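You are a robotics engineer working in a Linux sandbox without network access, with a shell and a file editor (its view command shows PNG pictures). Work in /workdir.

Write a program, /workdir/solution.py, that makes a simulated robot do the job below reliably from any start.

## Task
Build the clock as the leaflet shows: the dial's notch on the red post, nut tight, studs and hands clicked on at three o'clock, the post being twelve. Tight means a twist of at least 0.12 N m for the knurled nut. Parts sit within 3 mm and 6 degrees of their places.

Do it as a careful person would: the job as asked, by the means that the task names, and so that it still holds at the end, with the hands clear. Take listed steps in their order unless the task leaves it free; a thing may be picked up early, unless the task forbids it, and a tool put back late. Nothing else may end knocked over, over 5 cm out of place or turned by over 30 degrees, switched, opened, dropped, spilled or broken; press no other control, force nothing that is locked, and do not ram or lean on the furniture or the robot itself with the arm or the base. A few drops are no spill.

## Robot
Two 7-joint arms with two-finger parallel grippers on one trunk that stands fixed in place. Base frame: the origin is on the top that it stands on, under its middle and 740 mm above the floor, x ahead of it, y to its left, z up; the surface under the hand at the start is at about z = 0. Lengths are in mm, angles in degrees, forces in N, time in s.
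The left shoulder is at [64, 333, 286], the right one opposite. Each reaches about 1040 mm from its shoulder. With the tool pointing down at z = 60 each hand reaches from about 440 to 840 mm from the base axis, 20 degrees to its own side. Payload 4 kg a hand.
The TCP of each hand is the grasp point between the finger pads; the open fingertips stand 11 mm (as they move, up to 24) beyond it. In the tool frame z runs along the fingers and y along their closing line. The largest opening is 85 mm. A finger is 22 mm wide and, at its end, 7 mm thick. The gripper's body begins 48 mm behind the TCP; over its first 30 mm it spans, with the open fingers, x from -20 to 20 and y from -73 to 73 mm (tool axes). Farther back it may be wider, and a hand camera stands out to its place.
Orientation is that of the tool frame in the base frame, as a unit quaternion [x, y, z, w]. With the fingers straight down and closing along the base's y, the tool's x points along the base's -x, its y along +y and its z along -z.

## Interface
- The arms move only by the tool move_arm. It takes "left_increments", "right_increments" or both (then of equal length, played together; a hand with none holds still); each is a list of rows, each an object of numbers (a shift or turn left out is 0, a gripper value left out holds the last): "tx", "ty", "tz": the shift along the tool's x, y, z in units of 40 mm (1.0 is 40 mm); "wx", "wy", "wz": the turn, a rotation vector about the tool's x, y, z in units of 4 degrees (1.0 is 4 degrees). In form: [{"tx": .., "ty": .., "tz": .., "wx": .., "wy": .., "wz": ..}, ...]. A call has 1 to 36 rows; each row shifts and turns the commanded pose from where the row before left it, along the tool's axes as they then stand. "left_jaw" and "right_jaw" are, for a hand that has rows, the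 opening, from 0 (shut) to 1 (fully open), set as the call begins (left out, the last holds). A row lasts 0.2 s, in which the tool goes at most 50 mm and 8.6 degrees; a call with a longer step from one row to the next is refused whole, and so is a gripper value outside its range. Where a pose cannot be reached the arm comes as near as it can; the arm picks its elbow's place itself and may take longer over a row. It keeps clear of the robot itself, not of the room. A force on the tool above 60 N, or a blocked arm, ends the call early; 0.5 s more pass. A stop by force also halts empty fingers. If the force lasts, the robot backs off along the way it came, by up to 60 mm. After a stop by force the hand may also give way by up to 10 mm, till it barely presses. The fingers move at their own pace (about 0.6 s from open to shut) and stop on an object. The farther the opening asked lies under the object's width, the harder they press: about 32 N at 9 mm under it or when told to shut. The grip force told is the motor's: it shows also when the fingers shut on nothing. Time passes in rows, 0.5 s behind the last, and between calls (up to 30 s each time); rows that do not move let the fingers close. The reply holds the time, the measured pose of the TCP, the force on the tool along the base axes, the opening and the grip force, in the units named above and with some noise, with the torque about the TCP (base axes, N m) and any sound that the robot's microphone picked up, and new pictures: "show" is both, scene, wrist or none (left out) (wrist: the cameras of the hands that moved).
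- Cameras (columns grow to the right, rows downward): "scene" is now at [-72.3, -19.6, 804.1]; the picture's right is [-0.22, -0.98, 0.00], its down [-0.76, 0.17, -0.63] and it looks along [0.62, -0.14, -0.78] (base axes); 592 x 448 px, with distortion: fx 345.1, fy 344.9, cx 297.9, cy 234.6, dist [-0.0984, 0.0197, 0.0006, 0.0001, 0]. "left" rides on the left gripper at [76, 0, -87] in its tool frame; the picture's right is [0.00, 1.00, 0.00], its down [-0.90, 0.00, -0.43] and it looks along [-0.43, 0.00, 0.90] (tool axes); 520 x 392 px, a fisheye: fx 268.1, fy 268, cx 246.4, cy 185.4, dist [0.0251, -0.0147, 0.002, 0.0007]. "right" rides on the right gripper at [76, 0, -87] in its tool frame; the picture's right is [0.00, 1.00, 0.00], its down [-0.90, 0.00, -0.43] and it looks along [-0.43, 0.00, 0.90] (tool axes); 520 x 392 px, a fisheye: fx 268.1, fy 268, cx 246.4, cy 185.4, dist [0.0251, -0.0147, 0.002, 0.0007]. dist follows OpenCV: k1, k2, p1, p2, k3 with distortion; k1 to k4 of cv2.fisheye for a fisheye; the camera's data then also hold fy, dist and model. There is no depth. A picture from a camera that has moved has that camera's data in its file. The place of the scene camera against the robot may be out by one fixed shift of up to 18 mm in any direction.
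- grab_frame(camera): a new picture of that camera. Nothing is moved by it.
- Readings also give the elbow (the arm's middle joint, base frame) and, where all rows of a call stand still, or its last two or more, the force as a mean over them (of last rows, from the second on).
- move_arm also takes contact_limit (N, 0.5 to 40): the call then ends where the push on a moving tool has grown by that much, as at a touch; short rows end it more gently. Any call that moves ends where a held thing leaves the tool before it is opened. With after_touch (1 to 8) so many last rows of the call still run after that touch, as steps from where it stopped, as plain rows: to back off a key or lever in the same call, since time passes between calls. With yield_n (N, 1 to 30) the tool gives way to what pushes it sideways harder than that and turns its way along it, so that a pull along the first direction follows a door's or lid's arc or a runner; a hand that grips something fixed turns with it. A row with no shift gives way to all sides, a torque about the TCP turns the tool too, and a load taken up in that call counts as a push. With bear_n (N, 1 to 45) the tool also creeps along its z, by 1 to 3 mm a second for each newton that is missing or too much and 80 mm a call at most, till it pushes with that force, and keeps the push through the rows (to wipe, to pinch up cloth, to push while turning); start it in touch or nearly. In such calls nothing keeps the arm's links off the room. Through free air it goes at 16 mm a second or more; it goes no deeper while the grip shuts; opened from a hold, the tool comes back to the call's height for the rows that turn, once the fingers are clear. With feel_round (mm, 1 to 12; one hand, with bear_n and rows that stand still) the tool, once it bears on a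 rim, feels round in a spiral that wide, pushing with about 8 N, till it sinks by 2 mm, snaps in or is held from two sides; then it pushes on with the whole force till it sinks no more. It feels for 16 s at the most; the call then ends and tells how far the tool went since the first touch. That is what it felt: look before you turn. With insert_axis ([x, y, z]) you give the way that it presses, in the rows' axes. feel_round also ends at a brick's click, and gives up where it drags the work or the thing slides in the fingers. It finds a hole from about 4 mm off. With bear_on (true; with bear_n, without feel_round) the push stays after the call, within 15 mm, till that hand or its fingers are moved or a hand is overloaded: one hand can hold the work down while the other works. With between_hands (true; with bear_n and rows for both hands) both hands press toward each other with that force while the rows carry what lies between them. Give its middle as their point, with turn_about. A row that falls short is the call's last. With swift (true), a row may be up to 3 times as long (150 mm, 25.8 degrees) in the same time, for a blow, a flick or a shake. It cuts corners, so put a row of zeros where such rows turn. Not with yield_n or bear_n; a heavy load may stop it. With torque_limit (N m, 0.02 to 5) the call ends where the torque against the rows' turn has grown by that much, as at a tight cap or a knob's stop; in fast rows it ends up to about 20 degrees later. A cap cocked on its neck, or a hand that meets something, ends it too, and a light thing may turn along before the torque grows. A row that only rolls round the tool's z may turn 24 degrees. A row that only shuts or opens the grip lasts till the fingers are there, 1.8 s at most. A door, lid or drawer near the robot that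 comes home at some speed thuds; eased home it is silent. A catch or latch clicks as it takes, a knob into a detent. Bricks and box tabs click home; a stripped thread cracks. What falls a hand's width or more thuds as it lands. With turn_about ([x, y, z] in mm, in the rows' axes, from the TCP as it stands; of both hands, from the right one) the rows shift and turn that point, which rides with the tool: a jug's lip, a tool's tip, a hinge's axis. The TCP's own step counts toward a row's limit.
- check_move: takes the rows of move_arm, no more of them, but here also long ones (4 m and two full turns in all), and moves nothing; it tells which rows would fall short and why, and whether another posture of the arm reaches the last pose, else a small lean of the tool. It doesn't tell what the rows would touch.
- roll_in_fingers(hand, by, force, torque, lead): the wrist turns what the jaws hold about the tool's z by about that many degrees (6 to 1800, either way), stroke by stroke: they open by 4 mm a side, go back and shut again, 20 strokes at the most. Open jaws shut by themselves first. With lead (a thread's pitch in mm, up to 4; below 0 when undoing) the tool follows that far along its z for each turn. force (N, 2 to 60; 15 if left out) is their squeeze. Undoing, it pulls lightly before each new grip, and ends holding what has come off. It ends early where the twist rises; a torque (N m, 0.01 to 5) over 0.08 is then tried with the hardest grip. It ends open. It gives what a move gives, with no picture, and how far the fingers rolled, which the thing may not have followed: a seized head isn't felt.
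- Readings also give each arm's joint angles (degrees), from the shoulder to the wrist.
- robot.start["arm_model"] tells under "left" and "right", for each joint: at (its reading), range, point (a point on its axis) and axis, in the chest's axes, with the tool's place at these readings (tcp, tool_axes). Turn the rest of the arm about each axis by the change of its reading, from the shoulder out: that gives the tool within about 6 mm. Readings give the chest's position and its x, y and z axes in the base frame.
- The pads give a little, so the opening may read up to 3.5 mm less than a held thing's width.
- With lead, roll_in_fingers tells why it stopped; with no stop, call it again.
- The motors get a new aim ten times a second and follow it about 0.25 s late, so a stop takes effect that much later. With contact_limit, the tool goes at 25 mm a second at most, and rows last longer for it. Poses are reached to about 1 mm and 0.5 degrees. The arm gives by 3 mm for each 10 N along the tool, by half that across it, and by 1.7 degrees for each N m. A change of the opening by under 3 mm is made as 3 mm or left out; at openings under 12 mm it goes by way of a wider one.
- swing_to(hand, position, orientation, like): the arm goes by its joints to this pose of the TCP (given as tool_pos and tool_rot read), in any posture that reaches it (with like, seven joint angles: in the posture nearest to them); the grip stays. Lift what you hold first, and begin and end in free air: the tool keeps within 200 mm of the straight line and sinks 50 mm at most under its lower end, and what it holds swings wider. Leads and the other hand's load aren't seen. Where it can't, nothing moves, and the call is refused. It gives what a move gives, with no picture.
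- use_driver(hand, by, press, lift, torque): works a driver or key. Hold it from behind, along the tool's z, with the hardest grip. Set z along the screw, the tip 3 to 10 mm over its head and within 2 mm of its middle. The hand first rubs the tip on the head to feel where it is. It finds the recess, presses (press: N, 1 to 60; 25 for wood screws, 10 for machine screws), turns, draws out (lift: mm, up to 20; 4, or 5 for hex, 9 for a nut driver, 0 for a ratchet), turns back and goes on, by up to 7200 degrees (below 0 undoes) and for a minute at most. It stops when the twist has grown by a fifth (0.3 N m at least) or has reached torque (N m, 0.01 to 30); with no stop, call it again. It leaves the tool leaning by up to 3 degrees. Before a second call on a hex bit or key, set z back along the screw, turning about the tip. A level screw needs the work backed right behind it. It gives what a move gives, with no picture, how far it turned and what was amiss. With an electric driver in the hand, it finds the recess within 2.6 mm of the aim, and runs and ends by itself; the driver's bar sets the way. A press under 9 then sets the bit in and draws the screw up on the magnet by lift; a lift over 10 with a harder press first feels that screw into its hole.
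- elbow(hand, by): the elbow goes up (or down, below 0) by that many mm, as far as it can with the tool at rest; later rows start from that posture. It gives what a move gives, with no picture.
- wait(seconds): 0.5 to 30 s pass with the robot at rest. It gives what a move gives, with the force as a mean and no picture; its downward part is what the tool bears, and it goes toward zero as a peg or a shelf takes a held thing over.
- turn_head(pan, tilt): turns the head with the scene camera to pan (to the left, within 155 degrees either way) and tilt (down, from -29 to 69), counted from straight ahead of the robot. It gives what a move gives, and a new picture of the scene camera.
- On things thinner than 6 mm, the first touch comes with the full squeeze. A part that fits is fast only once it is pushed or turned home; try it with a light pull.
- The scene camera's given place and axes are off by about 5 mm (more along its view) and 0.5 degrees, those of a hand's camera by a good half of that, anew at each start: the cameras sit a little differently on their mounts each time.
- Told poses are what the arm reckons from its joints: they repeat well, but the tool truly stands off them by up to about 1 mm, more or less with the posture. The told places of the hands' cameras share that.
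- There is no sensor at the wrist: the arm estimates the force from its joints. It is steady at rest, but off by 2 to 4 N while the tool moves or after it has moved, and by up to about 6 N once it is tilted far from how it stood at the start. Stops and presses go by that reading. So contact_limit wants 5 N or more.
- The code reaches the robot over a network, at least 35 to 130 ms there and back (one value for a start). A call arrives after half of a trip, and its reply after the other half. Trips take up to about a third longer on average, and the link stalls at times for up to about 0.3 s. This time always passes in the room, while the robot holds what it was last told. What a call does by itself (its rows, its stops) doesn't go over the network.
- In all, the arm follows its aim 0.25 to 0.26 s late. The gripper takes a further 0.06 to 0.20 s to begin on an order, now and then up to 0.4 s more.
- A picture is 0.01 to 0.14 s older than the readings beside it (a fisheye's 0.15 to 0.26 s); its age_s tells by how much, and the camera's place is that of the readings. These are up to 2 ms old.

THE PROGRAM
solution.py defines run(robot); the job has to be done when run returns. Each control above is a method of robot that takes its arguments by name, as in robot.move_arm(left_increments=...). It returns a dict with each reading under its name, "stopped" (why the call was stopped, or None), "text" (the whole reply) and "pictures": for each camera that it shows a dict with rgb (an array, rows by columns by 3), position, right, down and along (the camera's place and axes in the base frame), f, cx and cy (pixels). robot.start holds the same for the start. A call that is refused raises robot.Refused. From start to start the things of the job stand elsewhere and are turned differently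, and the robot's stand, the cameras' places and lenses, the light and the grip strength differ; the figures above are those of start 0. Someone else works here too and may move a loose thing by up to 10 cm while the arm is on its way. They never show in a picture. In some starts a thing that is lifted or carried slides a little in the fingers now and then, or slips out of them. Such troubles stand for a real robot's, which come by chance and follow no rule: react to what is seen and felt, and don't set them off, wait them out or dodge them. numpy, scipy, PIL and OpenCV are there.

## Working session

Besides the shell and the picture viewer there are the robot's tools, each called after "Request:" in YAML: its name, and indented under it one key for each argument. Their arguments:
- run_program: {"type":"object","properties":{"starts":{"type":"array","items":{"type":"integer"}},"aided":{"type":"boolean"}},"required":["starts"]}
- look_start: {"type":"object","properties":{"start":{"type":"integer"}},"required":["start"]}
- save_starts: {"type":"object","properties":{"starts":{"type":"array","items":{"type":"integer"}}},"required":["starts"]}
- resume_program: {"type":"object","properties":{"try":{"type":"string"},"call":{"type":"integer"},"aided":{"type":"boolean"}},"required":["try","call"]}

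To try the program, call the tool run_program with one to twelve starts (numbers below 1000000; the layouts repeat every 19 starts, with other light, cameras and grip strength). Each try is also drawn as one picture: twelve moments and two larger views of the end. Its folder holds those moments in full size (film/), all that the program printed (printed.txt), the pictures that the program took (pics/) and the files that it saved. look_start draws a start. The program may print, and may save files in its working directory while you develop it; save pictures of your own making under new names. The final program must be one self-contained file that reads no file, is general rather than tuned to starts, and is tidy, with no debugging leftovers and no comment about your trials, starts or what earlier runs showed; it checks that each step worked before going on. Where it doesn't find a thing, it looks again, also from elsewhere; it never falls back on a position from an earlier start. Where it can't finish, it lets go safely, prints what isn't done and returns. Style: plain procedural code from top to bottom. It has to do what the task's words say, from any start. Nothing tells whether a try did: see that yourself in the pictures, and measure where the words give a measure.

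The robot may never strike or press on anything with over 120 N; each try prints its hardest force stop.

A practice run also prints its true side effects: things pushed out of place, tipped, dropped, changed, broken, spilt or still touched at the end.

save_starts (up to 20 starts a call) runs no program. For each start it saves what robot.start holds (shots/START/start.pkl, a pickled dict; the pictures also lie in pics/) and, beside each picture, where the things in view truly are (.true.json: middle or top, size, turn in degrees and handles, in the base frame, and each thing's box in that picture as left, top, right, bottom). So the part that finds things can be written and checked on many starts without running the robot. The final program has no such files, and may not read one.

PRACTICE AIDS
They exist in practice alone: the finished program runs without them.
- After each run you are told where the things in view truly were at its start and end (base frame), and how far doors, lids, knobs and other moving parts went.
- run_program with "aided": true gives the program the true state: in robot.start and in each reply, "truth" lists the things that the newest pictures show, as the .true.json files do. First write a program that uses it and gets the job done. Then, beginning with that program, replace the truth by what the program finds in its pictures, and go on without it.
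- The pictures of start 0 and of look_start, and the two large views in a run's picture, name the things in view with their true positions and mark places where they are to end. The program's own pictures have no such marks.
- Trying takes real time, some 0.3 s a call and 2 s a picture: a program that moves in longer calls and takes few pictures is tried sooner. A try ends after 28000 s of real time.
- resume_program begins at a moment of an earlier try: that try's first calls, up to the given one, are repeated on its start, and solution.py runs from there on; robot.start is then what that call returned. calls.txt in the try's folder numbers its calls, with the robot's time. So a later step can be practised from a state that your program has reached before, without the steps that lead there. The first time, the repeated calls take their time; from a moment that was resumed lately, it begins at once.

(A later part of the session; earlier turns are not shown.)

```bash
cd /workdir; cat src/g_steps.py; cat src/y_run.py
```

```text
# ---------------------------------------------------------------- the other parts, in the leaflet's order

BUSH = ring(4, BUSH_TOP, 18.5, count=20)
FREE_WAYS = (0, 180, 90, 270, 45, 135, 225, 315)


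def across(way):
    """The tool's yaw across a direction of the clock, the one of the two that suits the wrist better."""
    return min(known["jig"][3] + way + np.array([90, -90]), key=lambda yaw: abs(roll_of(yaw, known["jig"]) - 180))


def height_at(name, seat, way=0.0):
    """Measures a part that stands over its seat, from where the tool is: its place, and the share of its outline."""
    view = look()
    track_jig(view)
    place = np.r_[to_base(known["jig"], seat), known["jig"][3] + way]
    turns = np.arange(-14, 15, 2) if name in HANDS else [0]
    start = clearest(name, view, [place + [0, 0, rise, angle] for rise in range(-1, 20) for angle in turns])
    seen, share = measure(name, [view], start, 3.0, 0.4)
    log("  height", name, seen - place, share)
    return seen - place, share


def fit_movement():
    hints, seat = next_part(), [0, 0, SEAT["movement"]]
    for _ in range(10):
        fetched = fetch("movement", hints, seat, (0, 90, 180, 270))
        if fetched is None:
            continue
        grip, position, rotation = fetched
        if approach(position + 9 * UP, rotation):
            shift(-11 * UP, step=1.5, contact_limit=6)
        log("  movement at", pose()[0] - position)
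        let_go(grip, 12, 100)
        views = close_views(at(known["jig"], SEAT["movement"]))
        track_jig(views[0])
        jig = known["jig"]
        body = np.r_[at(jig, SEAT["movement"] + 2), jig[3]]
        body, share = fit_place(views, darkness, box(28.3, 28.3, 16, 9), body, [3, 3, 4, 4], (7, 4, 3, 2))
        shaft, _ = fit_place(views, yellowness, BUSH, np.r_[at(body, 0), 0], [2, 2, 0, 0])
        log("  movement seat", body - jig, share, shaft - jig)
        if share > 0.6 and apart(body, jig) < 2 and body[2] < SEAT["movement"] + 1 and apart(shaft, jig) < 2.5:
            known["rim"] = JIG_RIM - np.r_[to_local(jig, shaft[:3]), 0, 0]
            known["jig"] = np.r_[shaft[:3], jig[3]]
            return
        hints[:] = [body]
    raise Trouble("the movement doesn't sit in the jig")


def thread_on(name, hints):
    """Lowers a washer or the nut over the shaft and lets go of it. False where it never got to the shaft."""
    seat = [0, 0, SEAT[name]]
    ways = sorted(FREE_WAYS, key=lambda way: abs(roll_of(known["jig"][3] + way, known["jig"]) - 180))
    fetched = fetch(name, hints, seat, ways)
    for attempt in range(4):
        if fetched is None:
            return False
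        grip, position, rotation = fetched
        last = SEAT[name] + 1.3 - min(grip["tips"], 0)
        heights = np.array([SHAFT_TOP + 9, SHAFT_TOP + 3, 79.5, 72.5, last])
        approach(position + (last - SEAT[name]) * UP, rotation, heights - last, limit=5)
        reached = SEAT[name] + pose()[0][2] - position[2]
        log("  threaded to", reached, pose()[0] - position)
        if holding(grip) and name != "rubber washer" and (75 if name == "nut" else BUSH_TOP - 2) < reached < 80:
            feel_in(8)
            reached = SEAT[name] + pose()[0][2] - position[2]
        if reached < 80 or not holding(grip) or attempt == 3:
            break
        goal = bring_over(grip, seat, ways)
        fetched = None if goal is None else (grip, *goal)
    let_go(grip, 10, 115)
    return True


def washer_seated(name):
    """Presses a washer down the shaft, and feels how high it stands over the surface round it. False where there is none."""
    thickness = PARTS[name]["outline"][0, 2]
    for roll in (180, 130, 230, 90):
        sight_jig()
        jig, yaw = known["jig"], bearing(known["jig"]) + roll
        step = press_home(jig, yaw, 0, 11, SEAT[name], 5) - press_home(jig, yaw, 0, 30, SEAT[name], 5)
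        log("  washer step", step)
        if step < thickness + 1.3:
            return step > thickness / 2
    raise Trouble("the %s is stuck on the shaft" % name)


def fit_washer(name):
    hints = next_part()
    for _ in range(16):
        if thread_on(name, hints) and washer_seated(name):
            return
    raise Trouble("the %s isn't on the shaft" % name)


def screw_down(rounds):
    """Rolls the nut down its thread until it resists with more than the twist asked for. False where it never does."""
    for _ in range(rounds):
        sight_jig()
        approach(at(known["jig"], SEAT["nut"] + 4 + tip_reach(16)), known["aim"]["right"][1], (16, 8, 0))
        reply = command("roll_in_fingers", hand="right", by=1800, force=20, torque=0.18, lead=0.75)
        known["aim"]["right"] = pose()
        move(at(pose()[0], 118), step=8, still=2)
        if "torque asked" in str(reply["stopped"]):
            return True
    return False


def fit_nut():
    """Screws the nut on. One that slides down the bush and spins there is upside down, and is taken off and turned over."""
    hints, seat = next_part(), [0, 0, SEAT["nut"]]
    for _ in range(20):
        if not thread_on("nut", hints):
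            continue
        error, share = height_at("nut top", seat)
        if share < 0.4 or error[2] > 10:
            continue
        slid_down = error[2] < 2.5
        if screw_down(2 if slid_down else 7):
            if height_at("nut top", seat)[0][2] < 2.5:
                return
        elif slid_down:
            hints[:] = [turn_over("nut top", np.r_[to_base(known["jig"], seat), 0, 0, 0], np.empty((0, 3)))]
    raise Trouble("the nut isn't tight")


def snapped():
    """Whether more parts have clicked on, and not popped off again, than had been counted before."""
    return known["clicks"] > known["counted"]


def feel_in(push):
    """Feels the held part off a rim and into its seat."""
    shift(STILL, still=3, bear_n=push, feel_round=2.5, insert_axis=straight_down())
    known["aim"]["right"] = pose()


def push_down(lowest, most):
    """Pushes down in steps, giving way sideways, until a click, too much force or the tool's lowest height."""
    rest = force()
    for _ in range(16):
        load = force() - rest
        if snapped() or load[2] > most or pose()[0][2] < lowest:
            break
        shift(at(np.clip(0.15 * load, -0.8, 0.8), -2.5), still=1)


def lower_in(position, rotation, lifts):
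    """Lowers the held part to just over the pose that seats it. False where it stays on the rim of its seat."""
    known["counted"] = known["clicks"]
    approach(position + 2 * UP, rotation, lifts, limit=5)
    log("  lowered to", pose()[0] - position)
    if 3.5 < pose()[0][2] - position[2] < 8:
        feel_in(9)
        log("  felt to", pose()[0] - position)
    return pose()[0][2] - position[2] <= 3.5 and apart(pose()[0], position) < 5


def press_home(point, yaw, lean, opening, top, most=40):
    """Presses on a part with the fingertips, either side of what stands in its middle, until it clicks or resists.

    Gives how far above the part's proper top they got to."""
    rotation, known["counted"] = downward(yaw, lean), known["clicks"]
    position = at(point, top) - tip_reach(opening) * rotation[:, 2]
    start = max(position[2] + 22, 113)
    travel(at(position, start), yaw, lean, height=pose()[0][2], jaw=opening)
    approach(position, rotation, (start - position[2], start - position[2] - 3, 0), limit=6)
    if most < 8 and pose()[0][2] > position[2] + 6:
        feel_in(8)
    push_down(position[2] - 3, most)
    rest = pose()[0][2] - position[2]
    log("  pressed to", pose()[0] - position, force(), snapped())
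    move(at(position, start + 3), step=8)
    set_jaw(26)
    return rest


def place_part(name, hints, seat, ways, lifts):
    """Fetches a stud or a hand and lowers it into its seat. Gives the grip and the pose that seats it, or None.

    Where it won't go in, it is laid on the board, so that the seat and the part can be looked at afresh."""
    fetched = fetch(name, hints, seat, ways)
    for attempt in range(3):
        if fetched is None or lower_in(*fetched[1:], lifts):
            return fetched
        grip = fetched[0]
        goal = bring_over(grip, seat, ways) if attempt < 2 else None
        fetched = None if goal is None else (grip, *goal)
    shift(30 * UP, step=8)
    hints[:] = [to_base(known["jig"], seat), lay_down(grip, grip["lean"])]
    return None


def fit_stud(way):
    hints, seat = next_part(), HOLE_RADIUS * heading(way) + SEAT["stud"] * UP
    for _ in range(16):
        if known["clicks"] > len(known["studded"]):     # a stud has clicked in where it was only stood up
            known["studded"].append(spare_hole())
        if way in known["studded"]:
            return
        placed = place_part("stud", hints, seat, way + np.array(FREE_WAYS[:2] if way == 0 else FREE_WAYS), (16, 10, 5, 0))
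        if placed is None:
            continue
        grip, position, _ = placed
        push_down(position[2] - 1.5, 22)
        log("  pushed to", pose()[0] - position, force(), snapped())
        let_go(grip, 8, 115)
        if not snapped():
            press_stud(way)
        if snapped():
            known["studded"].append(way)
            return
        hints[:] = [to_base(known["jig"], seat)]
    raise Trouble("a stud isn't clicked in")


def press_stud(way):
    """Presses on the stud in a hole with the shut fingers, turned so that they miss the red post."""
    point = to_base(known["jig"], HOLE_RADIUS * heading(way))
    yaw = bearing(point) + 180 if way else across(way)
    press_home(point, yaw, lean_for(point), 0, SEAT["stud"] + 8, 32)


def fit_studs():
    for way in sorted((0, 90, 180, 270), key=lambda way: way == spare_hole()):
        fit_stud(way)
    for way in known["studded"]:
        if known["clicks"] < 4:
            sight_jig()
            press_stud(way)
    if known["clicks"] < 4:
        raise Trouble("a stud has come loose")


def turn_hand(grip, seat, way, error):
    """Takes a hand that sits on the shaft by its hub, and turns it back by what it is off."""
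    position, rotation = seating(dict(grip, offset=grip["offset"] * UP), seat, [way], -15)
    travel(at(position, 130), yaw_of(rotation) + error[3], jaw=22)
    approach(position + 1.5 * UP, known["aim"]["right"][1], limit=6)
    set_jaw(PARTS[grip["kind"]]["width"] - 3)
    move(known["aim"]["right"][0], rotation, swing=3, still=1)
    let_go(grip, 10, 130)


def set_hand(grip, seat, way):
    """Turns a hand that sits loose on the shaft to its hour, and presses it home. False where it doesn't click."""
    presses = 0
    for _ in range(7):
        error, share = height_at(grip["kind"], seat, way)
        if snapped() and share > 0.5 and abs(error[3]) > 6:
            raise Trouble("the %s has clicked on askew" % grip["kind"])
        if snapped():
            return True
        if share < 0.4 or error[2] > 4 or presses == 2:
            break
        if abs(error[3]) > 2.5:
            turn_hand(grip, seat, way, error)
        else:
            presses += 1
            press_home(known["jig"], across(way), 0, 14, seat[2] + 5.5)
    return False


def fit_hand(name):
    hints, seat, way = next_part(), [0, 0, SEAT[name]], -90 if name == "hour hand" else 0
    for _ in range(16):
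        placed = place_part(name, hints, seat, [way], np.array([SHAFT_TOP + 8, SHAFT_TOP + 2.5, SEAT[name] + 2]) - SEAT[name] - 2)
        if placed is None:
            continue
        let_go(placed[0], 10, 130)
        if set_hand(placed[0], seat, way):
            return
        hints[:] = [to_base(known["jig"], seat)]
    raise Trouble("the %s isn't clicked on" % name)


# ---------------------------------------------------------------- the job

ORDER = ("movement", "rubber washer", "dial", "brass washer", "nut", "studs", "hour hand", "minute hand")


def fit_part(name):
    """Does one step of the leaflet and checks it."""
    if name == "movement":
        fit_movement()
    elif name in WASHERS:
        fit_washer(name)
    elif name == "dial":
        fit_dial()
    elif name == "nut":
        fit_nut()
    elif name == "studs":
        fit_studs()
    else:
        fit_hand(name)


def survey():
    """Moves the left arm out of the way, brings the right one into its working posture and measures the bench."""
    move([330, 220, 380], hand="left")
    take_posture()
    find_board()
    find_jig()
    measure_board()


def withdraw():
    """Sets down on the board whatever the hand still holds, and takes the hand away from the clock."""
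    known["aim"]["right"] = pose()
    move(at(pose()[0], max(pose()[0][2], TRAVEL_Z)), step=8)
    if "board" not in known:
        return
    if gap() > 2 and known["reply"]["right_grip_force"] > 2:
        patch = to_base(known["board"], [160, -40, TRAVEL_Z])
        move(patch)
        move(at(patch, 15), step=5, contact_limit=6)
        set_jaw(gap() + 10)
        move(patch, step=8)
    travel(to_base(known["board"], [200, 0, 280]), known["board"][3] + 45, jaw=85)


def run(robot):
    known.clear()
    known.update(robot=robot, reply=robot.start, clicks=0, counted=0, fitted=[], studded=[])
    known["mount"] = {camera: np.zeros(6) for camera in ("right", "scene")}
    known["aim"] = {hand: pose(hand) for hand in ("left", "right")}
    try:
        survey()
        for name in ORDER:
            fit_part(name)
            known["fitted"].append(name)
        print("The clock is built.")
    except (Trouble, robot.Refused) as trouble:
        print("Stopped: %s. Not done: %s." % (trouble, ", ".join(name for name in ORDER if name not in known["fitted"])))
    try:
        withdraw()
    except (Trouble, robot.Refused) as trouble:
        print("The hand could not be withdrawn: %s." % trouble)
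```

```bash
cd /workdir; cat src/h_turn.py; grep -n "def reachable" -A32 src/a_core.py; cat off.py; cat sh.sh; cat drop2.py
```

```text
# ---------------------------------------------------------------- parts that lie wrong

SWUNG = ("hand", "movement")                    # the parts that take more than a quarter turn to be righted


def spare_hole():
    """The way of the empty hole that studs are stood up in, and which is filled last: towards the rack, and not at the post."""
    empty = [way for way in (90, 180, 270) if way not in known["studded"]] or [0]
    return min(empty, key=lambda way: abs(wrap(known["jig"][3] + way - known["board"][3] + 30)))


def free_spot(grip, lean, rolls, middle, view):
    """The tool's pose that sets the held part down on a free patch of the board, and that patch.

    middle is the point of the part that is to come 7 mm over the board."""
    board, width, options = known["board"], PARTS[grip["kind"]]["width"], []
    obstacles = np.vstack([fixed_obstacles(), brass_around([view], to_base(board, [230, -40, 0]), 170)[::3]])
    middle = grip["offset"] + middle @ downward(grip["yaw"], grip["lean"])
    for u, v, roll in product(range(130, 200, 15), range(-110, 21, 15), rolls):
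        point = to_base(board, [u, v, BOARD[4] + 7])
        rotation = downward(bearing(point) + roll, lean)
        position = point - rotation @ middle
        free = np.hypot(*(obstacles - point).T[:2]).min() - (40 if grip["kind"].endswith(SWUNG) else 22)
        room = min(clearance(obstacles, position, rotation, width, width + 12), free)
        merit = min(room, 10) - abs(v + 50) / 100 - abs(roll - rolls[0]) / 30 + 100 * reachable(position, rotation)
        options.append((merit, position, rotation, point))
    best = max(options, key=lambda option: option[0])
    log("  free spot", best[0], to_local(board, best[3]), yaw_of(best[2]) - bearing(best[3]))
    return best[1:]


def lay_down(grip, lean):
    """Sets the held part down on the board with the tool at this lean; gives the point where it lies.

    A hand or a movement that stays level is laid so that there is room to swing it over.
    One that is swung lands on its far end."""
    kind, rolls, middle = grip["kind"], (105, 117, 90, 75), 4 * UP
    if kind.endswith(SWUNG) and lean == grip["lean"]:
        rolls, middle = [(255 + grip["yaw"]) % 360], np.array([20 * kind.endswith("hand"), 0, 4])
    elif kind.startswith("upturned"):
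        middle = np.array([PARTS[kind]["size"] - 7.5, 0, 1] if kind.endswith("hand") else [19, 0, 9])
    travel(to_base(known["board"], [210, -40, 170]), known["board"][3] + 90)
    position, rotation, point = free_spot(grip, lean, rolls, middle, look())
    travel(position + 35 * UP, yaw_of(rotation), lean)
    if holding(grip):
        approach(position - 1.5 * UP, rotation, (14, 7, 0), limit=5)
        set_jaw(PARTS[kind]["width"] + 4)
        set_jaw(PARTS[kind]["width"] + 10)
        shift(30 * UP, step=6)
    return at(point, BOARD[4])


def stand_stud(grip):
    """Turns a stud that was picked up lying, and drops its pin into the dial's nearest hole; gives that point."""
    seat = HOLE_RADIUS * heading(spare_hole()) + SEAT["stud"] * UP
    upright = dict(kind="stud", lean=-86, yaw=0.0, offset=grip["offset"] + 6 * UP @ grip["pose"][1] + [-4, 0, 0])
    rotation = downward(bearing(to_base(known["jig"], seat)) + 108, upright["lean"])
    travel(to_base(known["jig"], seat + 25 * UP) - rotation @ upright["offset"], yaw_of(rotation), upright["lean"])
    if holding(grip):
        view = look()
        track_jig(view)
        check_grip(upright, view)
        position = to_base(known["jig"], seat) - rotation @ upright["offset"]
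        lower_in(position, rotation, (14, 8, 5, 0))
        log("  stood at", pose()[0] - position)
        set_jaw(20)
        shift(30 * UP, step=6)
    return to_base(known["jig"], seat)


def turn_over(kind, place, loose):
    """Takes a part that lies wrong a step towards lying right, or moves it to where there is room for that.

    A stud or a nut gets a quarter turn; a hand or a movement on its back is swung past the upright.
    Gives the place to look for it at afterwards."""
    def camera_clear(grip):
        return apart(grip["pose"][0] + grip["pose"][1] @ CAMERA, known["jig"]) > 135

    if kind.endswith("washer") or kind.startswith("standing") and kind.endswith("hand"):
        drag_clear(kind, place, loose)
        return place
    first_lean, last_lean = (28, -84) if kind.endswith("hand") else (36 * (kind == "upturned movement"), -70)
    if kind.endswith(SWUNG):
        slides, propped = (8 if kind.startswith("upturned") else 0,), kind.startswith("propped")
        grip = None if propped else choose_grasp(kind, place, loose, place[3:4], slides, (first_lean,), camera_clear)
        plain = choose_grasp(kind, place, loose, place[3] + np.array([0, 180]), (0,))
    else:
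        yaws = place[3] + np.arange(0, 360, PARTS[kind]["turns"]) if PARTS[kind]["turns"] else None
        grip = choose_grasp(kind, place, loose, yaws, (-7, -6, -8))
        plain = choose_grasp(kind, place, loose)
    turning = grip and grip["room"] > (1 if kind.endswith(SWUNG) else -0.5)
    if not take(kind, grip if turning else plain, place, loose):
        return place
    if not turning:
        return lay_down(plain, plain["lean"])
    return stand_stud(grip) if kind == "lying stud" else lay_down(grip, last_lean)
191:def reachable(position, rotation, margin=0):
192-    """Whether the right arm can take this pose.
193-
194-    A tool that leans far has to come in from the left of its arm; any other has to leave the wrist bent downwards."""
195-    wrist = at(position, max(position[2], 100)) - WRIST * rotation[:, 2] - SHOULDER
196-    distance, roll = np.linalg.norm(wrist), roll_of(yaw_of(rotation), position)
197-    if distance > REACH - margin:
198-        return False
199-    if rotation[2, 2] > -0.8:
200-        return abs(roll - 90) < 35 - margin / 2
201-    inner = np.arccos(np.clip((FOREARM ** 2 + distance ** 2 - UPPER_ARM ** 2) / (2 * FOREARM * distance), -1, 1))
202-    slope = np.arcsin(wrist[2] / distance) - inner
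203-    under_forearm = np.sin(slope) * heading(angle_of(wrist)) - np.cos(slope) * UP
204-    return abs(roll - 180) < 165 - margin and rotation[:, 2] @ under_forearm > 0.15
205-
206-
207-def swing_to(position, rotation):
208-    """Swings the right arm by its joints to a pose in the working posture. False where there is no way."""
209-    try:
210-        command("swing_to", hand="right", position=position, orientation=Rotation.from_matrix(rotation).as_quat().tolist(),
211-                like=POSTURE)
212-    except known["robot"].Refused:
213-        return False
214-    known["aim"]["right"] = pose()
215-    return True
216-
217-
218-def take_posture():
219-    """Lifts the right hand clear of everything and swings its arm into the working posture.
220-
221-    Where no swing leads there, the tool is first pointed along the forearm, so that the wrist can turn over on the spot."""
222-    move(at(pose()[0], 370))
223-    upright, ahead = pose()[1], [580, -330, 380]
"""offline helpers: load the program's source and saved views"""
import pickle,glob,sys,cv2,numpy as np,time
np.set_printoptions(linewidth=200,suppress=True,precision=2)
for _f in sorted(glob.glob('/workdir/src/[a-y]_*.py')): exec(compile(open(_f).read(),_f,'exec'))
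from mont import mont
known['mount']={c:np.zeros(6) for c in ('left','right','scene')}
def R(run): return run if '/' in run else glob.glob(f'/workdir/runs/{run}')[0]
def V(run,i,use=False):
    v=pickle.load(open(f'{R(run)}/v{i:03d}.pkl','rb'))
    v["image"]=cv2.GaussianBlur(np.asarray(v["rgb"],np.float32),(0,0),0.6); v["free"]=np.ones(v["image"].shape[:2],np.uint8)
    if use:
        known.update(v['known'])
        if isinstance(known.get('landmark',[0])[0],str): known['landmark']=globals()[known['landmark'][0]],known['landmark'][1]
    if v['camera']!='scene': mask_gripper(v)
    return v
def TR(run):
    T={}
    for t in pickle.load(open(R(run)+'/truth.pkl','rb')).values(): T.setdefault(t['name'],[]).append(t)
    return T
def over(v,pix,sc=4,half=None,mid=None,mask=False):
    pix=np.concatenate(pix) if isinstance(pix,list) else pix
    im=v['rgb'][:,:,::-1].copy()
    if mask: im[v['free']==0]=im[v['free']==0]//2+np.array([40,0,0],np.uint8)
    mid=(pix.min(0)+pix.max(0))/2 if mid is None else np.array(mid,float)
    half=int((pix.max(0)-pix.min(0)).max()/2+8) if half is None else half
    o=np.round(mid).astype(int)-half
    im=cv2.warpAffine(im,np.array([[sc,0,-o[0]*sc],[0,sc,-o[1]*sc]],float),(int(2*half*sc),int(2*half*sc)),flags=cv2.INTER_CUBIC)
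    for u in (pix-o)*sc: cv2.circle(im,(int(round(u[0])),int(round(u[1]))),1,(0,255,0),-1)
    return im
RUNS=['006_start1','006_start12']+['007_start%d'%s for s in (4,7,13,14,15,18)]
def log(*a): pass
known['fitted']=[]
def true_offset(p): return np.zeros(3)
import json
from PIL import Image
def P(run,n,gap=85):
    """a view from a clean run's pics folder"""
    d=json.load(open(f'{R(run)}/pics/{n:03d}_right.json')); d['rgb']=np.array(Image.open(f'{R(run)}/pics/{n:03d}_right.png').convert('RGB'))
    d['position']=np.array(d['position'])
    ax=Rotation.from_matrix(np.array([d['right'],d['down'],d['along']],float).T).as_matrix()
    cam=Rotation.from_matrix(np.array([[0,1,0],[-0.9,0,-0.43],[-0.43,0,0.9]]).T).as_matrix()
    rot=ax@cam.T
    v=dict(d,camera='right',axes=ax,tool=(d['position']-rot@CAMERA,rot),gap=gap)
    v["image"]=cv2.GaussianBlur(np.asarray(v["rgb"],np.float32),(0,0),0.6); v["free"]=np.ones(v["image"].shape[:2],np.uint8); mask_gripper(v)
    return v
grep -v "^   \[" runs/$1/log.txt | grep -v "candidates\|  track\|last look" | sed "s/'//g; s/np.float64//; s/, entry: \[-*0.0, -*0.0, -*0.0\]//; s/squeeze: [0-9.]*, //; s/\(\.[0-9][0-9]\)[0-9]*/\1/g; s/  */ /g; s/array//g" | cut -c1-150
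_bo=bring_over
RNG=np.random.RandomState()
DROPS={}
def bring_over(grip, seat, ways):
    if DROPS.get(grip['kind']):
        how=DROPS[grip['kind']].pop(0)
        here,jig=pose()[0],known['jig']; far=apart(here,jig); d=heading(angle_of(here-jig[:3])) if far>100 else heading(known['board'][3])
        if how=='low' and far>175: p=at(jig,here[2])+d*RNG.uniform(170,far)
        elif how=='dial': p=at(jig,125)+d*RNG.uniform(25,70)
        elif how=='mid': p=at(jig,125)+d*RNG.uniform(90,160)
        else: p=at(jig,RNG.uniform(80,125))+d*min(far,170)
        moving=how!='high' and apart(here,p)>50
        travel(p+moving*45*d, yaw_of(pose()[1]), grip['lean'], height=p[2])
        move(p-moving*15*d,step=16,jaw=PARTS[grip['kind']]['width']+10,still=2); known['lost']=pose()[0]
        look(); T=tru({'movement':'clock movement','nut':'knurled nut','stud':'hour stud'}.get(grip['kind'],grip['kind']))
        T=min(T,key=lambda t:apart(t['centre'],p)) if T else None
        log('DROP',grip['kind'],how,T and (np.round(to_local(known['board'],T['centre'])),T['centre'],T['tilt']))
        return None
    return _bo(grip, seat, ways)
def run(robot):
    begin(robot,STATE)
    RNG.seed(int(abs(robot.start['right_tool_pos'][0]*10)))
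    for k in [RNG.choice(['movement','rubber washer','brass washer']), RNG.choice(['nut','stud']), 'hour hand', 'minute hand']:
        DROPS[k]=[RNG.choice(['mid','mid','low','high']+['dial']*(k not in ('movement','rubber washer')))]
    import traceback
    try:
        if STATE is None: survey(); mark('survey')
        for name, step in STEPS:
            if name in known['fitted']: continue
            step(); known["fitted"].append(name); mark(name.replace(' ','_'))
        print('all done')
    except (Trouble, robot.Refused) as trouble:
        print("Stopped:", trouble, known['fitted'])
    except Exception:
        print(traceback.format_exc()[-900:])
    try: withdraw()
    except Trouble as t: print(t)
```

```bash
cd /workdir; sh sh.sh 087_start303 | cut -c1-220 | head -70
```

```text
board [ 656. -378. 6. 136.] 0.28
jig [ 718.13 -327.12 0. 38.86] [-0.97 0.86 -4.13 -0.08 -0.1 -0.03] 0.98
rack [ 490.16 -181.73 18. 135.17] 1.0
== mark survey call 16
 found movement [ 395.01 -189.61 5.76 43.92 0.13 -0.5 ] 0.99
 grasp ({lean: 0, yaw: 180.0, offset: [0.0, 0.0, 28.2], tips: 8.5, room: 3, opening: 69}, (-136.08))
 in hand movement [-0.94 0. ] 0.76 true 0.22
 movement at [ 0.32 -0.56 3.4 ]
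 movement seat [ 0.31 -0.49 33.51 -0.01] 0.91 [ 0.59 -0.46 0. -38.85]
== mark movement call 44
 found rubber washer [ 557.25 -143.22 14.41 0. ] 1.0
 grasp ({lean: 0, yaw: 305.2, offset: [0.0, 0.0, 21.0], tips: -3, room: 3, opening: 32}, (-54.82))
 in hand rubber washer [-0.95 0. ] 1.0 true -0.56
 threaded to 63.70 [ 0.27 0.02 11.7 ]
 pressed to [0.86 0.31 2.8 ] [-2.4 -1.8 12.5] False
 pressed to [0.56 0.61 1.11] [-0.1 0.3 8.1] False
 washer step 1.69
== mark rubber_washer call 87
 dial [ 808.56 -556.39 36. 190.25] 0.95
 pinch rooms [-10, -11, -9, 0, 8, 18, 17, 17, 17, 28]
 dial way 305.17 final 281.89 missing -128.07
 dial [ 810.12 -556.18 36. 123.81] 0.96
 pinch rooms [-10, -11, -10, -1, 7, 18, 18, 17, 17, 27]
 dial way 310.17 final 281.89 missing -56.63
 dial [ 810.45 -556.19 36. 74.43] 0.96
 pinch rooms [-10, -11, -10, -1, 7, 18, 17, 17, 17, 27]
 dial way 310.17 final 281.89 missing -7.25
 dial [ 811.67 -557.05 36. 67.46] 0.97
 pinch rooms [-9, -10, -9, -2, 6, 19, 18, 18, 18, 27]
 dial way 310.17 final 281.89 missing -0.28
 dial lowered to [-0.66 0.31 83.71]
 pinch rooms [-11, -12, -10, -2, 6, 18, 17, 17, 17, 26]
 dial [ 810.98 -561.75 36. 67.83] 0.97
 pinch rooms [-5, -6, -7, 1, 10, 20, 19, 19, 19, 31]
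 dial way 305.17 final 281.84 missing -5.65
 dial lowered to [ -2.83 -0.77 103.31]
 pinch rooms [-11, -12, -10, -2, 6, 18, 17, 17, 17, 26]
 dial [ 813.97 -559.21 36. 72.31] 0.98
 pinch rooms [-7, -8, -9, -3, 6, 20, 19, 19, 19, 28]
 dial way 310.17 final 281.85 missing -5.13
 dial lowered to [-2.07 -2.06 87.91]
 pinch rooms [-11, -12, -10, -2, 6, 18, 17, 17, 17, 26]
 dial [ 811.87 -556.17 36. 72.26] 0.97
 pinch rooms [-10, -11, -10, -2, 6, 19, 18, 18, 18, 26]
 dial way 310.17 final 281.89 missing -5.08
 dial lowered to [-2.51 -0.87 77.71]
 dial on jig [ 7.07 5.67 42.27 0.74 -16.26 15.46] 0.08
 dial [ 702.19 -584.77 36. 18.79] 0.08
 dial [ 696.94 -580.55 36. 16.7 ] 0.08
 fallen dial [ 708.34 -434.62 35.81 0. 20.13 -2.35] 0.96 [-68. 9. 36.]
 recover: nearest z 15.03 way 15.66 20 room 8.69
 pinch rooms [-11, -12, -10, -2, 6, 18, 17, 17, 17, 26]
 dial [ 810.36 -555.66 36. 8.42] 0.96
 pinch rooms [-11, -11, -10, -2, 7, 18, 17, 17, 17, 26]
 dial way 310.17 final 281.85 missing 58.74
 dial [ 813.29 -556.1 36. 66.01] 0.97
 pinch rooms [-10, -10, -11, -3, 4, 19, 18, 18, 18, 25]
 dial way 310.17 final 281.85 missing 1.16
 dial lowered to [-0.04 0.05 65.11]
 dial on jig [-0.74 0.32 54.97 0.19 0.16 0.1 ] 0.95
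== mark dial call 254
 found nut [ 560.98 -229.77 6.42 0. ] 0.87
 found brass washer [ 522.01 -107.75 15.64 0. ] 0.69
 grasp ({lean: 0, yaw: 315.2, offset: [-8.0, -0.0, 21.2], tips: -3, room: 1.3, opening: 26}, (-44.82))
DROP brass washer mid (([131., -83., 7.]), [632.0, -229.0, 7.0], 0)
 found brass washer [ 631.73 -229.6 4.91 0. ] 1.0
 grasp None
 drag [12.5 21.65 0. ] 17.25 99.95 0 110
 found brass washer [ 643.28 -212.1 5. 0. ] 1.0
 grasp None
```

```bash
cd /workdir; cat src/f_dial.py; grep -n "def approach" -A28 src/a_core.py
```

```text
# ---------------------------------------------------------------- the dial

DIAL_RIM = ring(84.7, 6, 6, count=72)
PINCH_DEPTH = 20.0                              # how far the fingers reach in over the rim


def notch_way(view, dial):
    """The direction from the dial's middle to its red notch."""
    rim = np.array([[at(dial, dial[2] + 6) + radius * heading(way) for way in range(360)] for radius in (76, 78, 80, 82)])
    return float(uniform_filter1d(sample(redness(view), project(view, rim)).mean(0), 11, mode="wrap").argmax())


def sight_dial():
    """Looks at the dial on its pedestal; gives its place, the yaw pointing to its notch. None where it doesn't lie there."""
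    home = to_base(known["board"], PEDESTAL)
    for z in (170, 230):
        travel(at(home, z) - 85 * heading(bearing(home)), bearing(home) + 180, min(lean_for(home), -20), jaw=85)
        view = look()
        place, _ = match(view, brightness(view), home, home[2] + 6, 110, 2, rimmed(9, disc(DIAL_RADIUS, 70)), 95)[0]
        place, _ = fit_place([view], brightness, DIAL_RIM, np.r_[at(place, home[2]), 0], [10, 10, 0, 0], (8, 4))
        place, share = fit_place([view], brightness, dial_outline(), np.r_[place[:3], notch_way(view, place)], [3, 3, 0, 5])
        log("  dial", place, share)
        if share > 0.7 and apart(place, home) < 15:
            return np.r_[place, 0, 0]
    return None


def find_dial():
    """Looks for a dial that has fallen; gives its place, and its tilt about x and y."""
    def view_over(point, z, aside=0):
        position = at(point, z) - 85 * heading(bearing(point)) + aside * heading(bearing(point) + 90)
        travel(position, bearing(point) + 180, min(lean_for(point), -20), jaw=85)
        return look()

    home, jig = to_base(known["board"], PEDESTAL), known["jig"][:3]
    for middle in ((home + jig) / 2, home, jig):
        view = view_over(middle, 280)
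        place, _ = match(view, brightness(view), middle, 45, 180, 3, rimmed(9, disc(DIAL_RADIUS, 70)), 95)[0]
        views = [view_over(place, 220, aside) for aside in (-60, 60)]
        dial, share = fit_place(views, brightness, DIAL_RIM, np.r_[place, 0, 0], [20, 20, 20, 0, 15, 15], (20, 14, 8, 4, 3, 2))
        log("  fallen dial", dial, share, np.round(to_local(known["board"], dial[:3])))
        if share > 0.7:
            return dial
    raise Trouble("the dial is not in sight")


def spin_dial(middle, top, angle, yaw, lean):
    """Turns the dial about its middle by the friction of the open fingertips; yaw is the tool's at half the angle."""
    def touching(part, z):
        rotation = downward(yaw + (part - 0.5) * angle, lean)
        return at(middle, z) - rotation @ [-11, 0, tip_reach(85)], rotation

    travel(touching(0, top + 25)[0], yaw - angle / 2, lean, jaw=85)
    if np.linalg.norm(pose()[0] - touching(0, top + 25)[0]) > 12:
        raise Trouble("the dial is out of reach")
    move(*touching(0, top + 7), step=10)
    move(*touching(0, top - 8), step=1.5, contact_limit=5)
    z = (pose()[0] + pose()[1] @ [-11, 0, tip_reach(85)])[2] - 4
    move(*touching(0, z), step=2, still=1)
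    follow("right", [touching(part, z) for part in np.linspace(0.1, 1, 10)], swing=5, still=1)
    move(*touching(1, top + 30), step=10)


def pinching(way, tilt):
    """Tool pointing along way and down by tilt, one finger above the other, its camera on the left."""
    along, side = heading(way) * np.cos(np.radians(tilt)) - UP * np.sin(np.radians(tilt)), heading(way + 90)
    return np.c_[side, np.cross(along, side), along]


def wedge_gap(angle):
    """The opening at which fingers that stand at this angle to the dial touch both of its faces."""
    return (6 + PINCH_DEPTH * np.sin(np.radians(angle))) / np.cos(np.radians(angle))


def dial_axes(dial, way):
    """The axes of a pinching tool that points along way and lies flat in the dial's plane."""
    normal = turn(UP * dial[3]) @ turn([*dial[4:], 0])[:, 2]
    along = np.cross(heading(way + 90), normal)
    along /= np.linalg.norm(along)
    return np.c_[np.cross(normal, along), normal, along]


def rim_pose(dial, way, lifted, wedge=40):
    """The tool's pose at the near rim. It begins at the angle wedge to the dial, which it tips by lifted over its support."""
    axes, opening = dial_axes(dial, way), wedge_gap(wedge - 2 * lifted)
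    rotation = axes @ turn([wedge - lifted, 0, 0])
    corner = dial[:3] + 35 * axes[:, 2] - 120 * axes @ turn([lifted, 0, 0])[:, 2]
    return corner + rotation @ [0, opening / 2, PINCH_DEPTH - tip_reach(opening)], rotation


def pinch_way(dial):
    """The direction to pinch the dial in that keeps the gripper farthest from the jig."""
    def room(way):
        return min(clearance(obstacles, *rim_pose(dial, way, lifted), 0, wedge_gap(40 - 2 * lifted) + 8)
                   for lifted in (0, 10, 20))

    obstacles, straight = fixed_obstacles(), known["board"][3] + 180
    log("  pinch rooms", [round(room(straight + angle)) for angle in range(-30, 16, 5)])
    return straight + max(range(-30, 16, 5), key=lambda angle: min(room(straight + angle), 8) - abs(angle + 20) / 50)


def pinch_of_fallen(dial):
    """The direction and the wedge angle to pinch a fallen dial in that leave the most room round the gripper, and that room.

    A pinch from the left of the arm is preferred, since the wrist may flip over in any other."""
    def room(way, wedge):
        position, rotation = rim_pose(dial, way, 0, wedge)
        wrist = position - WRIST * rotation[:, 2]
        by_leaflet = to_local(board, wrist)[1] > 110 + 0.3 * wrist[2]
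        if by_leaflet or wrist[2] < 120 or np.linalg.norm(wrist - SHOULDER) > REACH - 10:
            return -np.inf
        gaps = [clearance(obstacles, position - back * rotation[:, 2], rotation, 0, wedge_gap(wedge) + 8) for back in (0, 15, 30)]
        return min(*gaps, np.linalg.norm(obstacles - position - rotation @ CAMERA, axis=1).min() - 30)

    board, jig = known["board"], known["jig"]
    ground = at(dial, BOARD[4]) + np.mgrid[-200:200:5, -200:200:5, 0:1].reshape(3, -1).T
    ground[np.abs(to_local(jig, ground)[:, :2]).max(1) < 86, 2] = JIG_LEVELS[0]
    walls = np.vstack([JIG_RIM[:, :3] - depth * UP for depth in (10, 20, 30)] + [box(28, 28, JIG_LEVELS[3])[:, :3]])
    obstacles = np.vstack([fixed_obstacles(), ground, to_base(jig, walls), to_base(board, PEDESTAL + ring(35, 0)[:, :3])])
    pinches = [(way, wedge, room(way, wedge)) for way in bearing(dial) + np.arange(-100, 20, 4) for wedge in (10, 20, 30, 40)]
    return max(pinches, key=lambda pinch: min(pinch[2], 8) - pinch[1] / 20 - 6 * (pinch[0] > bearing(dial) - 30))


def lift_dial(dial, way, wedge=40):
    """Wedges the fingers on the dial's rim, tips it until they lie flat on it, and lifts it. False where it stays behind."""
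    position, rotation = rim_pose(dial, way, 0, wedge)
    travel(at(dial, 150) - 120 * heading(way), way - 90)
    before = position - 40 * rotation[:, 2]
    if not arrive([(before + 60 * UP, rotation), (before, rotation)], jaw=wedge_gap(wedge) + 8):
        raise Trouble("the dial is out of reach")
    if not move(position, rotation, step=5, contact_limit=8, still=1)["stopped"] or np.linalg.norm(pose()[0] - position) < 9:
        set_jaw(0)
        follow("right", [rim_pose(dial, way, part * wedge, wedge) for part in np.linspace(0.05, 0.5, 10)], step=10, still=2)
        shift(40 * UP, step=8)
    if not holding_dial():
        leave_dial(dial, way)
    return holding_dial()


def holding_dial():
    return 2 < gap() < 9


def leave_dial(dial, way):
    """Draws the fingers back from the dial's rim and rights the tool."""
    position, rotation = known["aim"]["right"]
    back = position - 40 * rotation[:, 2]
    arrive([(back, rotation), (at(back, max(back[2], 150)), rotation)], step=10)
    if known["reply"]["right_joint angles"][5] < 0:
        set_jaw(85)
        take_posture()
    else:
        arrive([(at(dial, 170) - 120 * heading(way), downward(way - 90))], jaw=85)


def return_dial():
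    """Lets the pinched dial down on its pedestal again."""
    dial = np.r_[to_base(known["board"], PEDESTAL), 0, 0, 0]
    way = pinch_way(dial)
    position, rotation = rim_pose(dial, way, 20)
    arrive([(at(pose()[0], 175), pose()[1]), (position + 60 * UP, rotation)], step=20, swing=4)
    if holding_dial():
        approach(position, rotation, (12, 0), limit=5)
    if holding_dial():
        set_jaw(12)
        follow("right", [rim_pose(dial, way, lifted) for lifted in np.linspace(18, 0, 10)], step=10, jaw=wedge_gap(40) + 8)
    leave_dial(dial, way)


def drag_dial(dial, home):
    """Drags a dial that lies over the edge of its pedestal onto it.

    The shut fingertips press ahead of its middle, which tips it flat."""
    point = dial[:3] + 25 * dial_axes(dial, angle_of(home - dial[:3]))[:, 2]
    yaw, lean = bearing(home) + 180, min(lean_for(home), lean_for(point), -15)
    if not travel(point + 28 * UP - downward(yaw, lean) @ [-11, 0, tip_reach(0)], yaw, lean, height=160, jaw=0):
        raise Trouble("the dial is out of reach")
    shift(-34 * UP, step=2, contact_limit=5)
    shift(at(home - dial[:3], 0), step=4, bear_n=10, insert_axis=straight_down())
    known["aim"]["right"] = pose()
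    shift(40 * UP, step=10)


def recover_dial():
    """Brings a dial that has fallen back to its pedestal: by dragging where it lies over that, else by its raised rim."""
    dial, home = find_dial(), to_base(known["board"], PEDESTAL)
    if apart(dial, known["jig"]) < 6 and dial[2] < BUSH_TOP:
        raise Trouble("the dial is stuck on the shaft")
    nearest = dial[:3] + DIAL_RADIUS * dial_axes(dial, angle_of(home - dial[:3]))[:, 2]
    way, wedge, room = pinch_of_fallen(dial)
    log("  recover: nearest z", nearest[2], "way", wrap(way - known["board"][3] - 180), wedge, "room", room)
    if nearest[2] > home[2] - 2 and apart(dial, home) < DIAL_RADIUS + (35 if room < 1 else 10):
        drag_dial(dial, home)
    elif room < -4:
        raise Trouble("the dial has fallen where it can't be taken up")
    elif lift_dial(dial, way, wedge):
        return_dial()


def lay_dial(dial, way):
    """Carries the pinched dial over the shaft and lowers it there, its notch at the red post.

    False where its hole misses the shaft; it is then still held."""
    def carrying(middle, z, way, tilt):
        return at(middle, z) - pinching(way, tilt) @ [0, -3, DIAL_RADIUS - PINCH_DEPTH + tip_reach(6)], pinching(way, tilt)

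    jig = known["jig"]
    final = way + wrap(jig[3] - dial[3])
    arrive([carrying(dial, TRAVEL_Z, way, 20), carrying(jig, TRAVEL_Z, final, 8)], step=20, swing=4)
    if holding_dial():
        approach(*carrying(jig, 65, final, 8), (33, 27, 22, 0), limit=5)
    log("  dial lowered to", (pose()[0] - carrying(jig, 0, final, 8)[0]))
    if holding_dial() and (pose()[0] - carrying(jig, 0, final, 8)[0])[2] > 80.5:
        return False
    set_jaw(18)
    shift(-35 * heading(final), step=3, contact_limit=10)
    arrive([(known["aim"]["right"][0] + 80 * UP, known["aim"]["right"][1])])
    arrive([(at(jig, 190) - 60 * heading(final), downward(final - 90))], jaw=85)
    return True


def dial_on_jig():
    """Measures the dial on the jig from two sides: its place, and its tilt about x and y. None where it is off the shaft."""
    jig, views = known["jig"], []
    for roll in (130, 230) if roll_now() < 180 else (230, 130):
        travel(at(jig, 150) - 10 * heading(bearing(jig) + roll), bearing(jig) + roll, jaw=85)
        views.append(look())
    start = np.r_[at(jig, SEAT["dial"] + 3), jig[3], 0, 0]
    dial, _ = fit_place(views, brightness, DIAL_RIM, start, [5, 5, 5, 0, 4, 4], (14, 8, 4))
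    dial[3] = notch_way(views[0], dial)
    dial, share = fit_place(views, brightness, dial_outline(), dial, [3, 3, 3, 5, 3, 3])
    log("  dial on jig", dial - np.r_[jig, 0, 0], share)
    return dial if share > 0.6 and apart(dial, jig) < 6 else None


def seat_dial():
    """Turns the dial on the shaft until it lies flat with its notch on the post. False where it isn't on the shaft."""
    for attempt in range(5):
        dial, jig = dial_on_jig(), known["jig"]
        if dial is None:
            return False
        off = wrap(jig[3] - dial[3])
        if abs(dial[2] - SEAT["dial"]) < 2 and np.hypot(*dial[4:]) < 2 and abs(off) < 3:
            known["jig"] = np.r_[dial[:2], 0, dial[3]]
            return True
        yaw = min((jig[3], jig[3] + 180), key=lambda yaw: abs(roll_of(yaw, jig) - 180))
        spin_dial(jig, dial[2] + 6, off + np.sign(off) * (1 + attempt), yaw, -8)
    raise Trouble("the dial doesn't lie flat with its notch on the post")


def fit_dial():
    """Turns the dial on its pedestal so that it arrives notch to post, carries it over and sees that it lies flat."""
    for _ in range(24):
        dial = sight_dial()
        if dial is None:
            recover_dial()
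            continue
        way, jig = pinch_way(dial), known["jig"]
        final = known["board"][3] + wrap(jig[3] - known["board"][3], 90) + 180 - 27
        missing = wrap(jig[3] - (final - way) - dial[3])
        log("  dial way", way, "final", final, "missing", missing)
        if abs(missing) > 6:
            spin_dial(dial, dial[2] + 6, np.clip(missing / 0.95, -72, 72), bearing(dial) + 180, min(lean_for(dial), -15))
        elif sight_jig() and lift_dial(dial, way):
            if not lay_dial(dial, way):
                return_dial()
            elif seat_dial():
                return
    raise Trouble("the dial could not be brought onto the shaft")
150:def approach(position, rotation, lifts=(14.0, 7.0, 0.0), limit=8, up=UP):
151-    """Comes down to a pose in steps, taking out after each what the arm is off. False where it touches on the way."""
152-    trim = np.zeros(3)
153-    for number, lift in enumerate(lifts):
154-        goal = position + lift * up
155-        step = 30 if number == 0 else 2.5
156-        if move(goal + trim, rotation, step=step, contact_limit=limit if number else None)["stopped"]:
157-            return False
158-        trim = np.clip(trim + 0.7 * (goal - pose()[0]) / (1 + 0.4 * number), -2, 2)
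159-    return True
160-
161-
162-def set_jaw(opening):
163-    shift(STILL, jaw=opening, still=2)
164-
165-
166-def yaw_of(rotation):
167-    return angle_of(rotation[:, 1]) - 90
168-
169-
170-def bearing(point):
171-    return angle_of(point[:3] - SHOULDER)
172-
173-
174-def roll_of(yaw, point):
175-    """The yaw of a downward tool against its arm; the wrist covers about 15 to 345 of it."""
176-    return (yaw - bearing(point)) % 360
177-
178-
```

```bash
cd /workdir; ls runs/087_start303 | head -30; sed -n 100,200p runs/087_start303/calls.txt | cut -c1-200; grep -l "dial lowered to" runs/08*/log.txt | xargs grep -c "dial lowered to"
```

```text
calls.txt
film
film.png
joints.txt
log.txt
pics
printed.txt
solution.py
state_dial.pkl
state_movement.pkl
state_rubber_washer.pkl
state_survey.pkl
texts.txt
truth.txt
v001.pkl
v002.pkl
v003.pkl
v004.pkl
v005.pkl
v006.pkl
v007.pkl
v008.pkl
v009.pkl
v010.pkl
v011.pkl
v012.pkl
v013.pkl
v014.pkl
v015.pkl
v016.pkl
100 146.7 s move_arm
101 148.1 s move_arm
102 152.8 s move_arm
103 154.2 s move_arm
104 156.1 s move_arm
105 156.2 s grab_frame
106 158.0 s move_arm
107 159.0 s move_arm
108 161.5 s move_arm
109 162.8 s move_arm
110 165.6 s move_arm
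111 166.9 s move_arm
112 168.7 s move_arm
113 168.7 s grab_frame
114 171.0 s move_arm
115 171.0 s grab_frame
116 173.4 s move_arm
117 176.2 s move_arm
118 178.7 s move_arm
119 180.1 s move_arm
120 183.0 s move_arm
121 184.8 s move_arm
122 188.7 s move_arm
123 189.5 s move_arm
124 190.6 s move_arm
125 191.6 s move_arm
126 193.1 s move_arm
127 197.7 s move_arm
128 198.8 s move_arm
129 200.3 s move_arm
130 201.6 s move_arm
131 204.3 s move_arm
132 207.8 s move_arm
133 210.2 s move_arm
134 212.8 s move_arm
135 212.8 s grab_frame
136 215.1 s move_arm
137 215.1 s grab_frame
138 217.5 s move_arm
139 220.3 s move_arm
140 222.8 s move_arm
141 224.2 s move_arm
142 227.2 s move_arm
143 228.9 s move_arm
144 237.0 s move_arm
145 238.2 s move_arm
146 240.4 s move_arm
147 241.6 s move_arm
148 244.4 s move_arm
149 249.1 s move_arm
150 250.2 s move_arm
151 251.8 s move_arm
152 253.3 s move_arm
153 256.0 s move_arm
154 259.6 s move_arm
155 262.1 s move_arm
156 264.6 s move_arm
157 264.7 s grab_frame
158 266.9 s move_arm
159 267.0 s grab_frame
160 269.3 s move_arm
161 272.2 s move_arm
162 274.6 s move_arm
163 276.1 s move_arm
164 279.1 s move_arm
165 280.8 s move_arm
166 285.3 s move_arm
167 286.6 s move_arm
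168 288.2 s move_arm
169 289.4 s move_arm
170 294.5 s move_arm
171 299.2 s move_arm
172 300.3 s move_arm
173 302.0 s move_arm
174 303.4 s move_arm
175 305.9 s move_arm
176 309.5 s move_arm
177 312.4 s move_arm
178 314.9 s move_arm
179 314.9 s grab_frame
180 317.2 s move_arm
181 317.2 s grab_frame
182 319.6 s move_arm
183 322.5 s move_arm
184 324.9 s move_arm
185 326.4 s move_arm
186 329.4 s move_arm
187 331.1 s move_arm
188 335.4 s move_arm
189 346.9 s move_arm
190 349.9 s move_arm
191 351.0 s move_arm
192 356.4 s move_arm
193 357.9 s move_arm
194 358.7 s move_arm
195 360.3 s move_arm
196 363.4 s move_arm
197 365.6 s move_arm
198 365.6 s grab_frame
199 369.8 s move_arm
200 369.8 s grab_frame
runs/083_start238/log.txt:1
runs/087_start300/log.txt:2
runs/087_start301/log.txt:1
runs/087_start302/log.txt:1
runs/087_start303/log.txt:5
runs/087_start304/log.txt:1
runs/087_start305/log.txt:1
runs/087_start306/log.txt:1
runs/087_start308/log.txt:1
runs/087_start309/log.txt:1
runs/087_start310/log.txt:1
runs/087_start311/log.txt:1
runs/087_start312/log.txt:1
```

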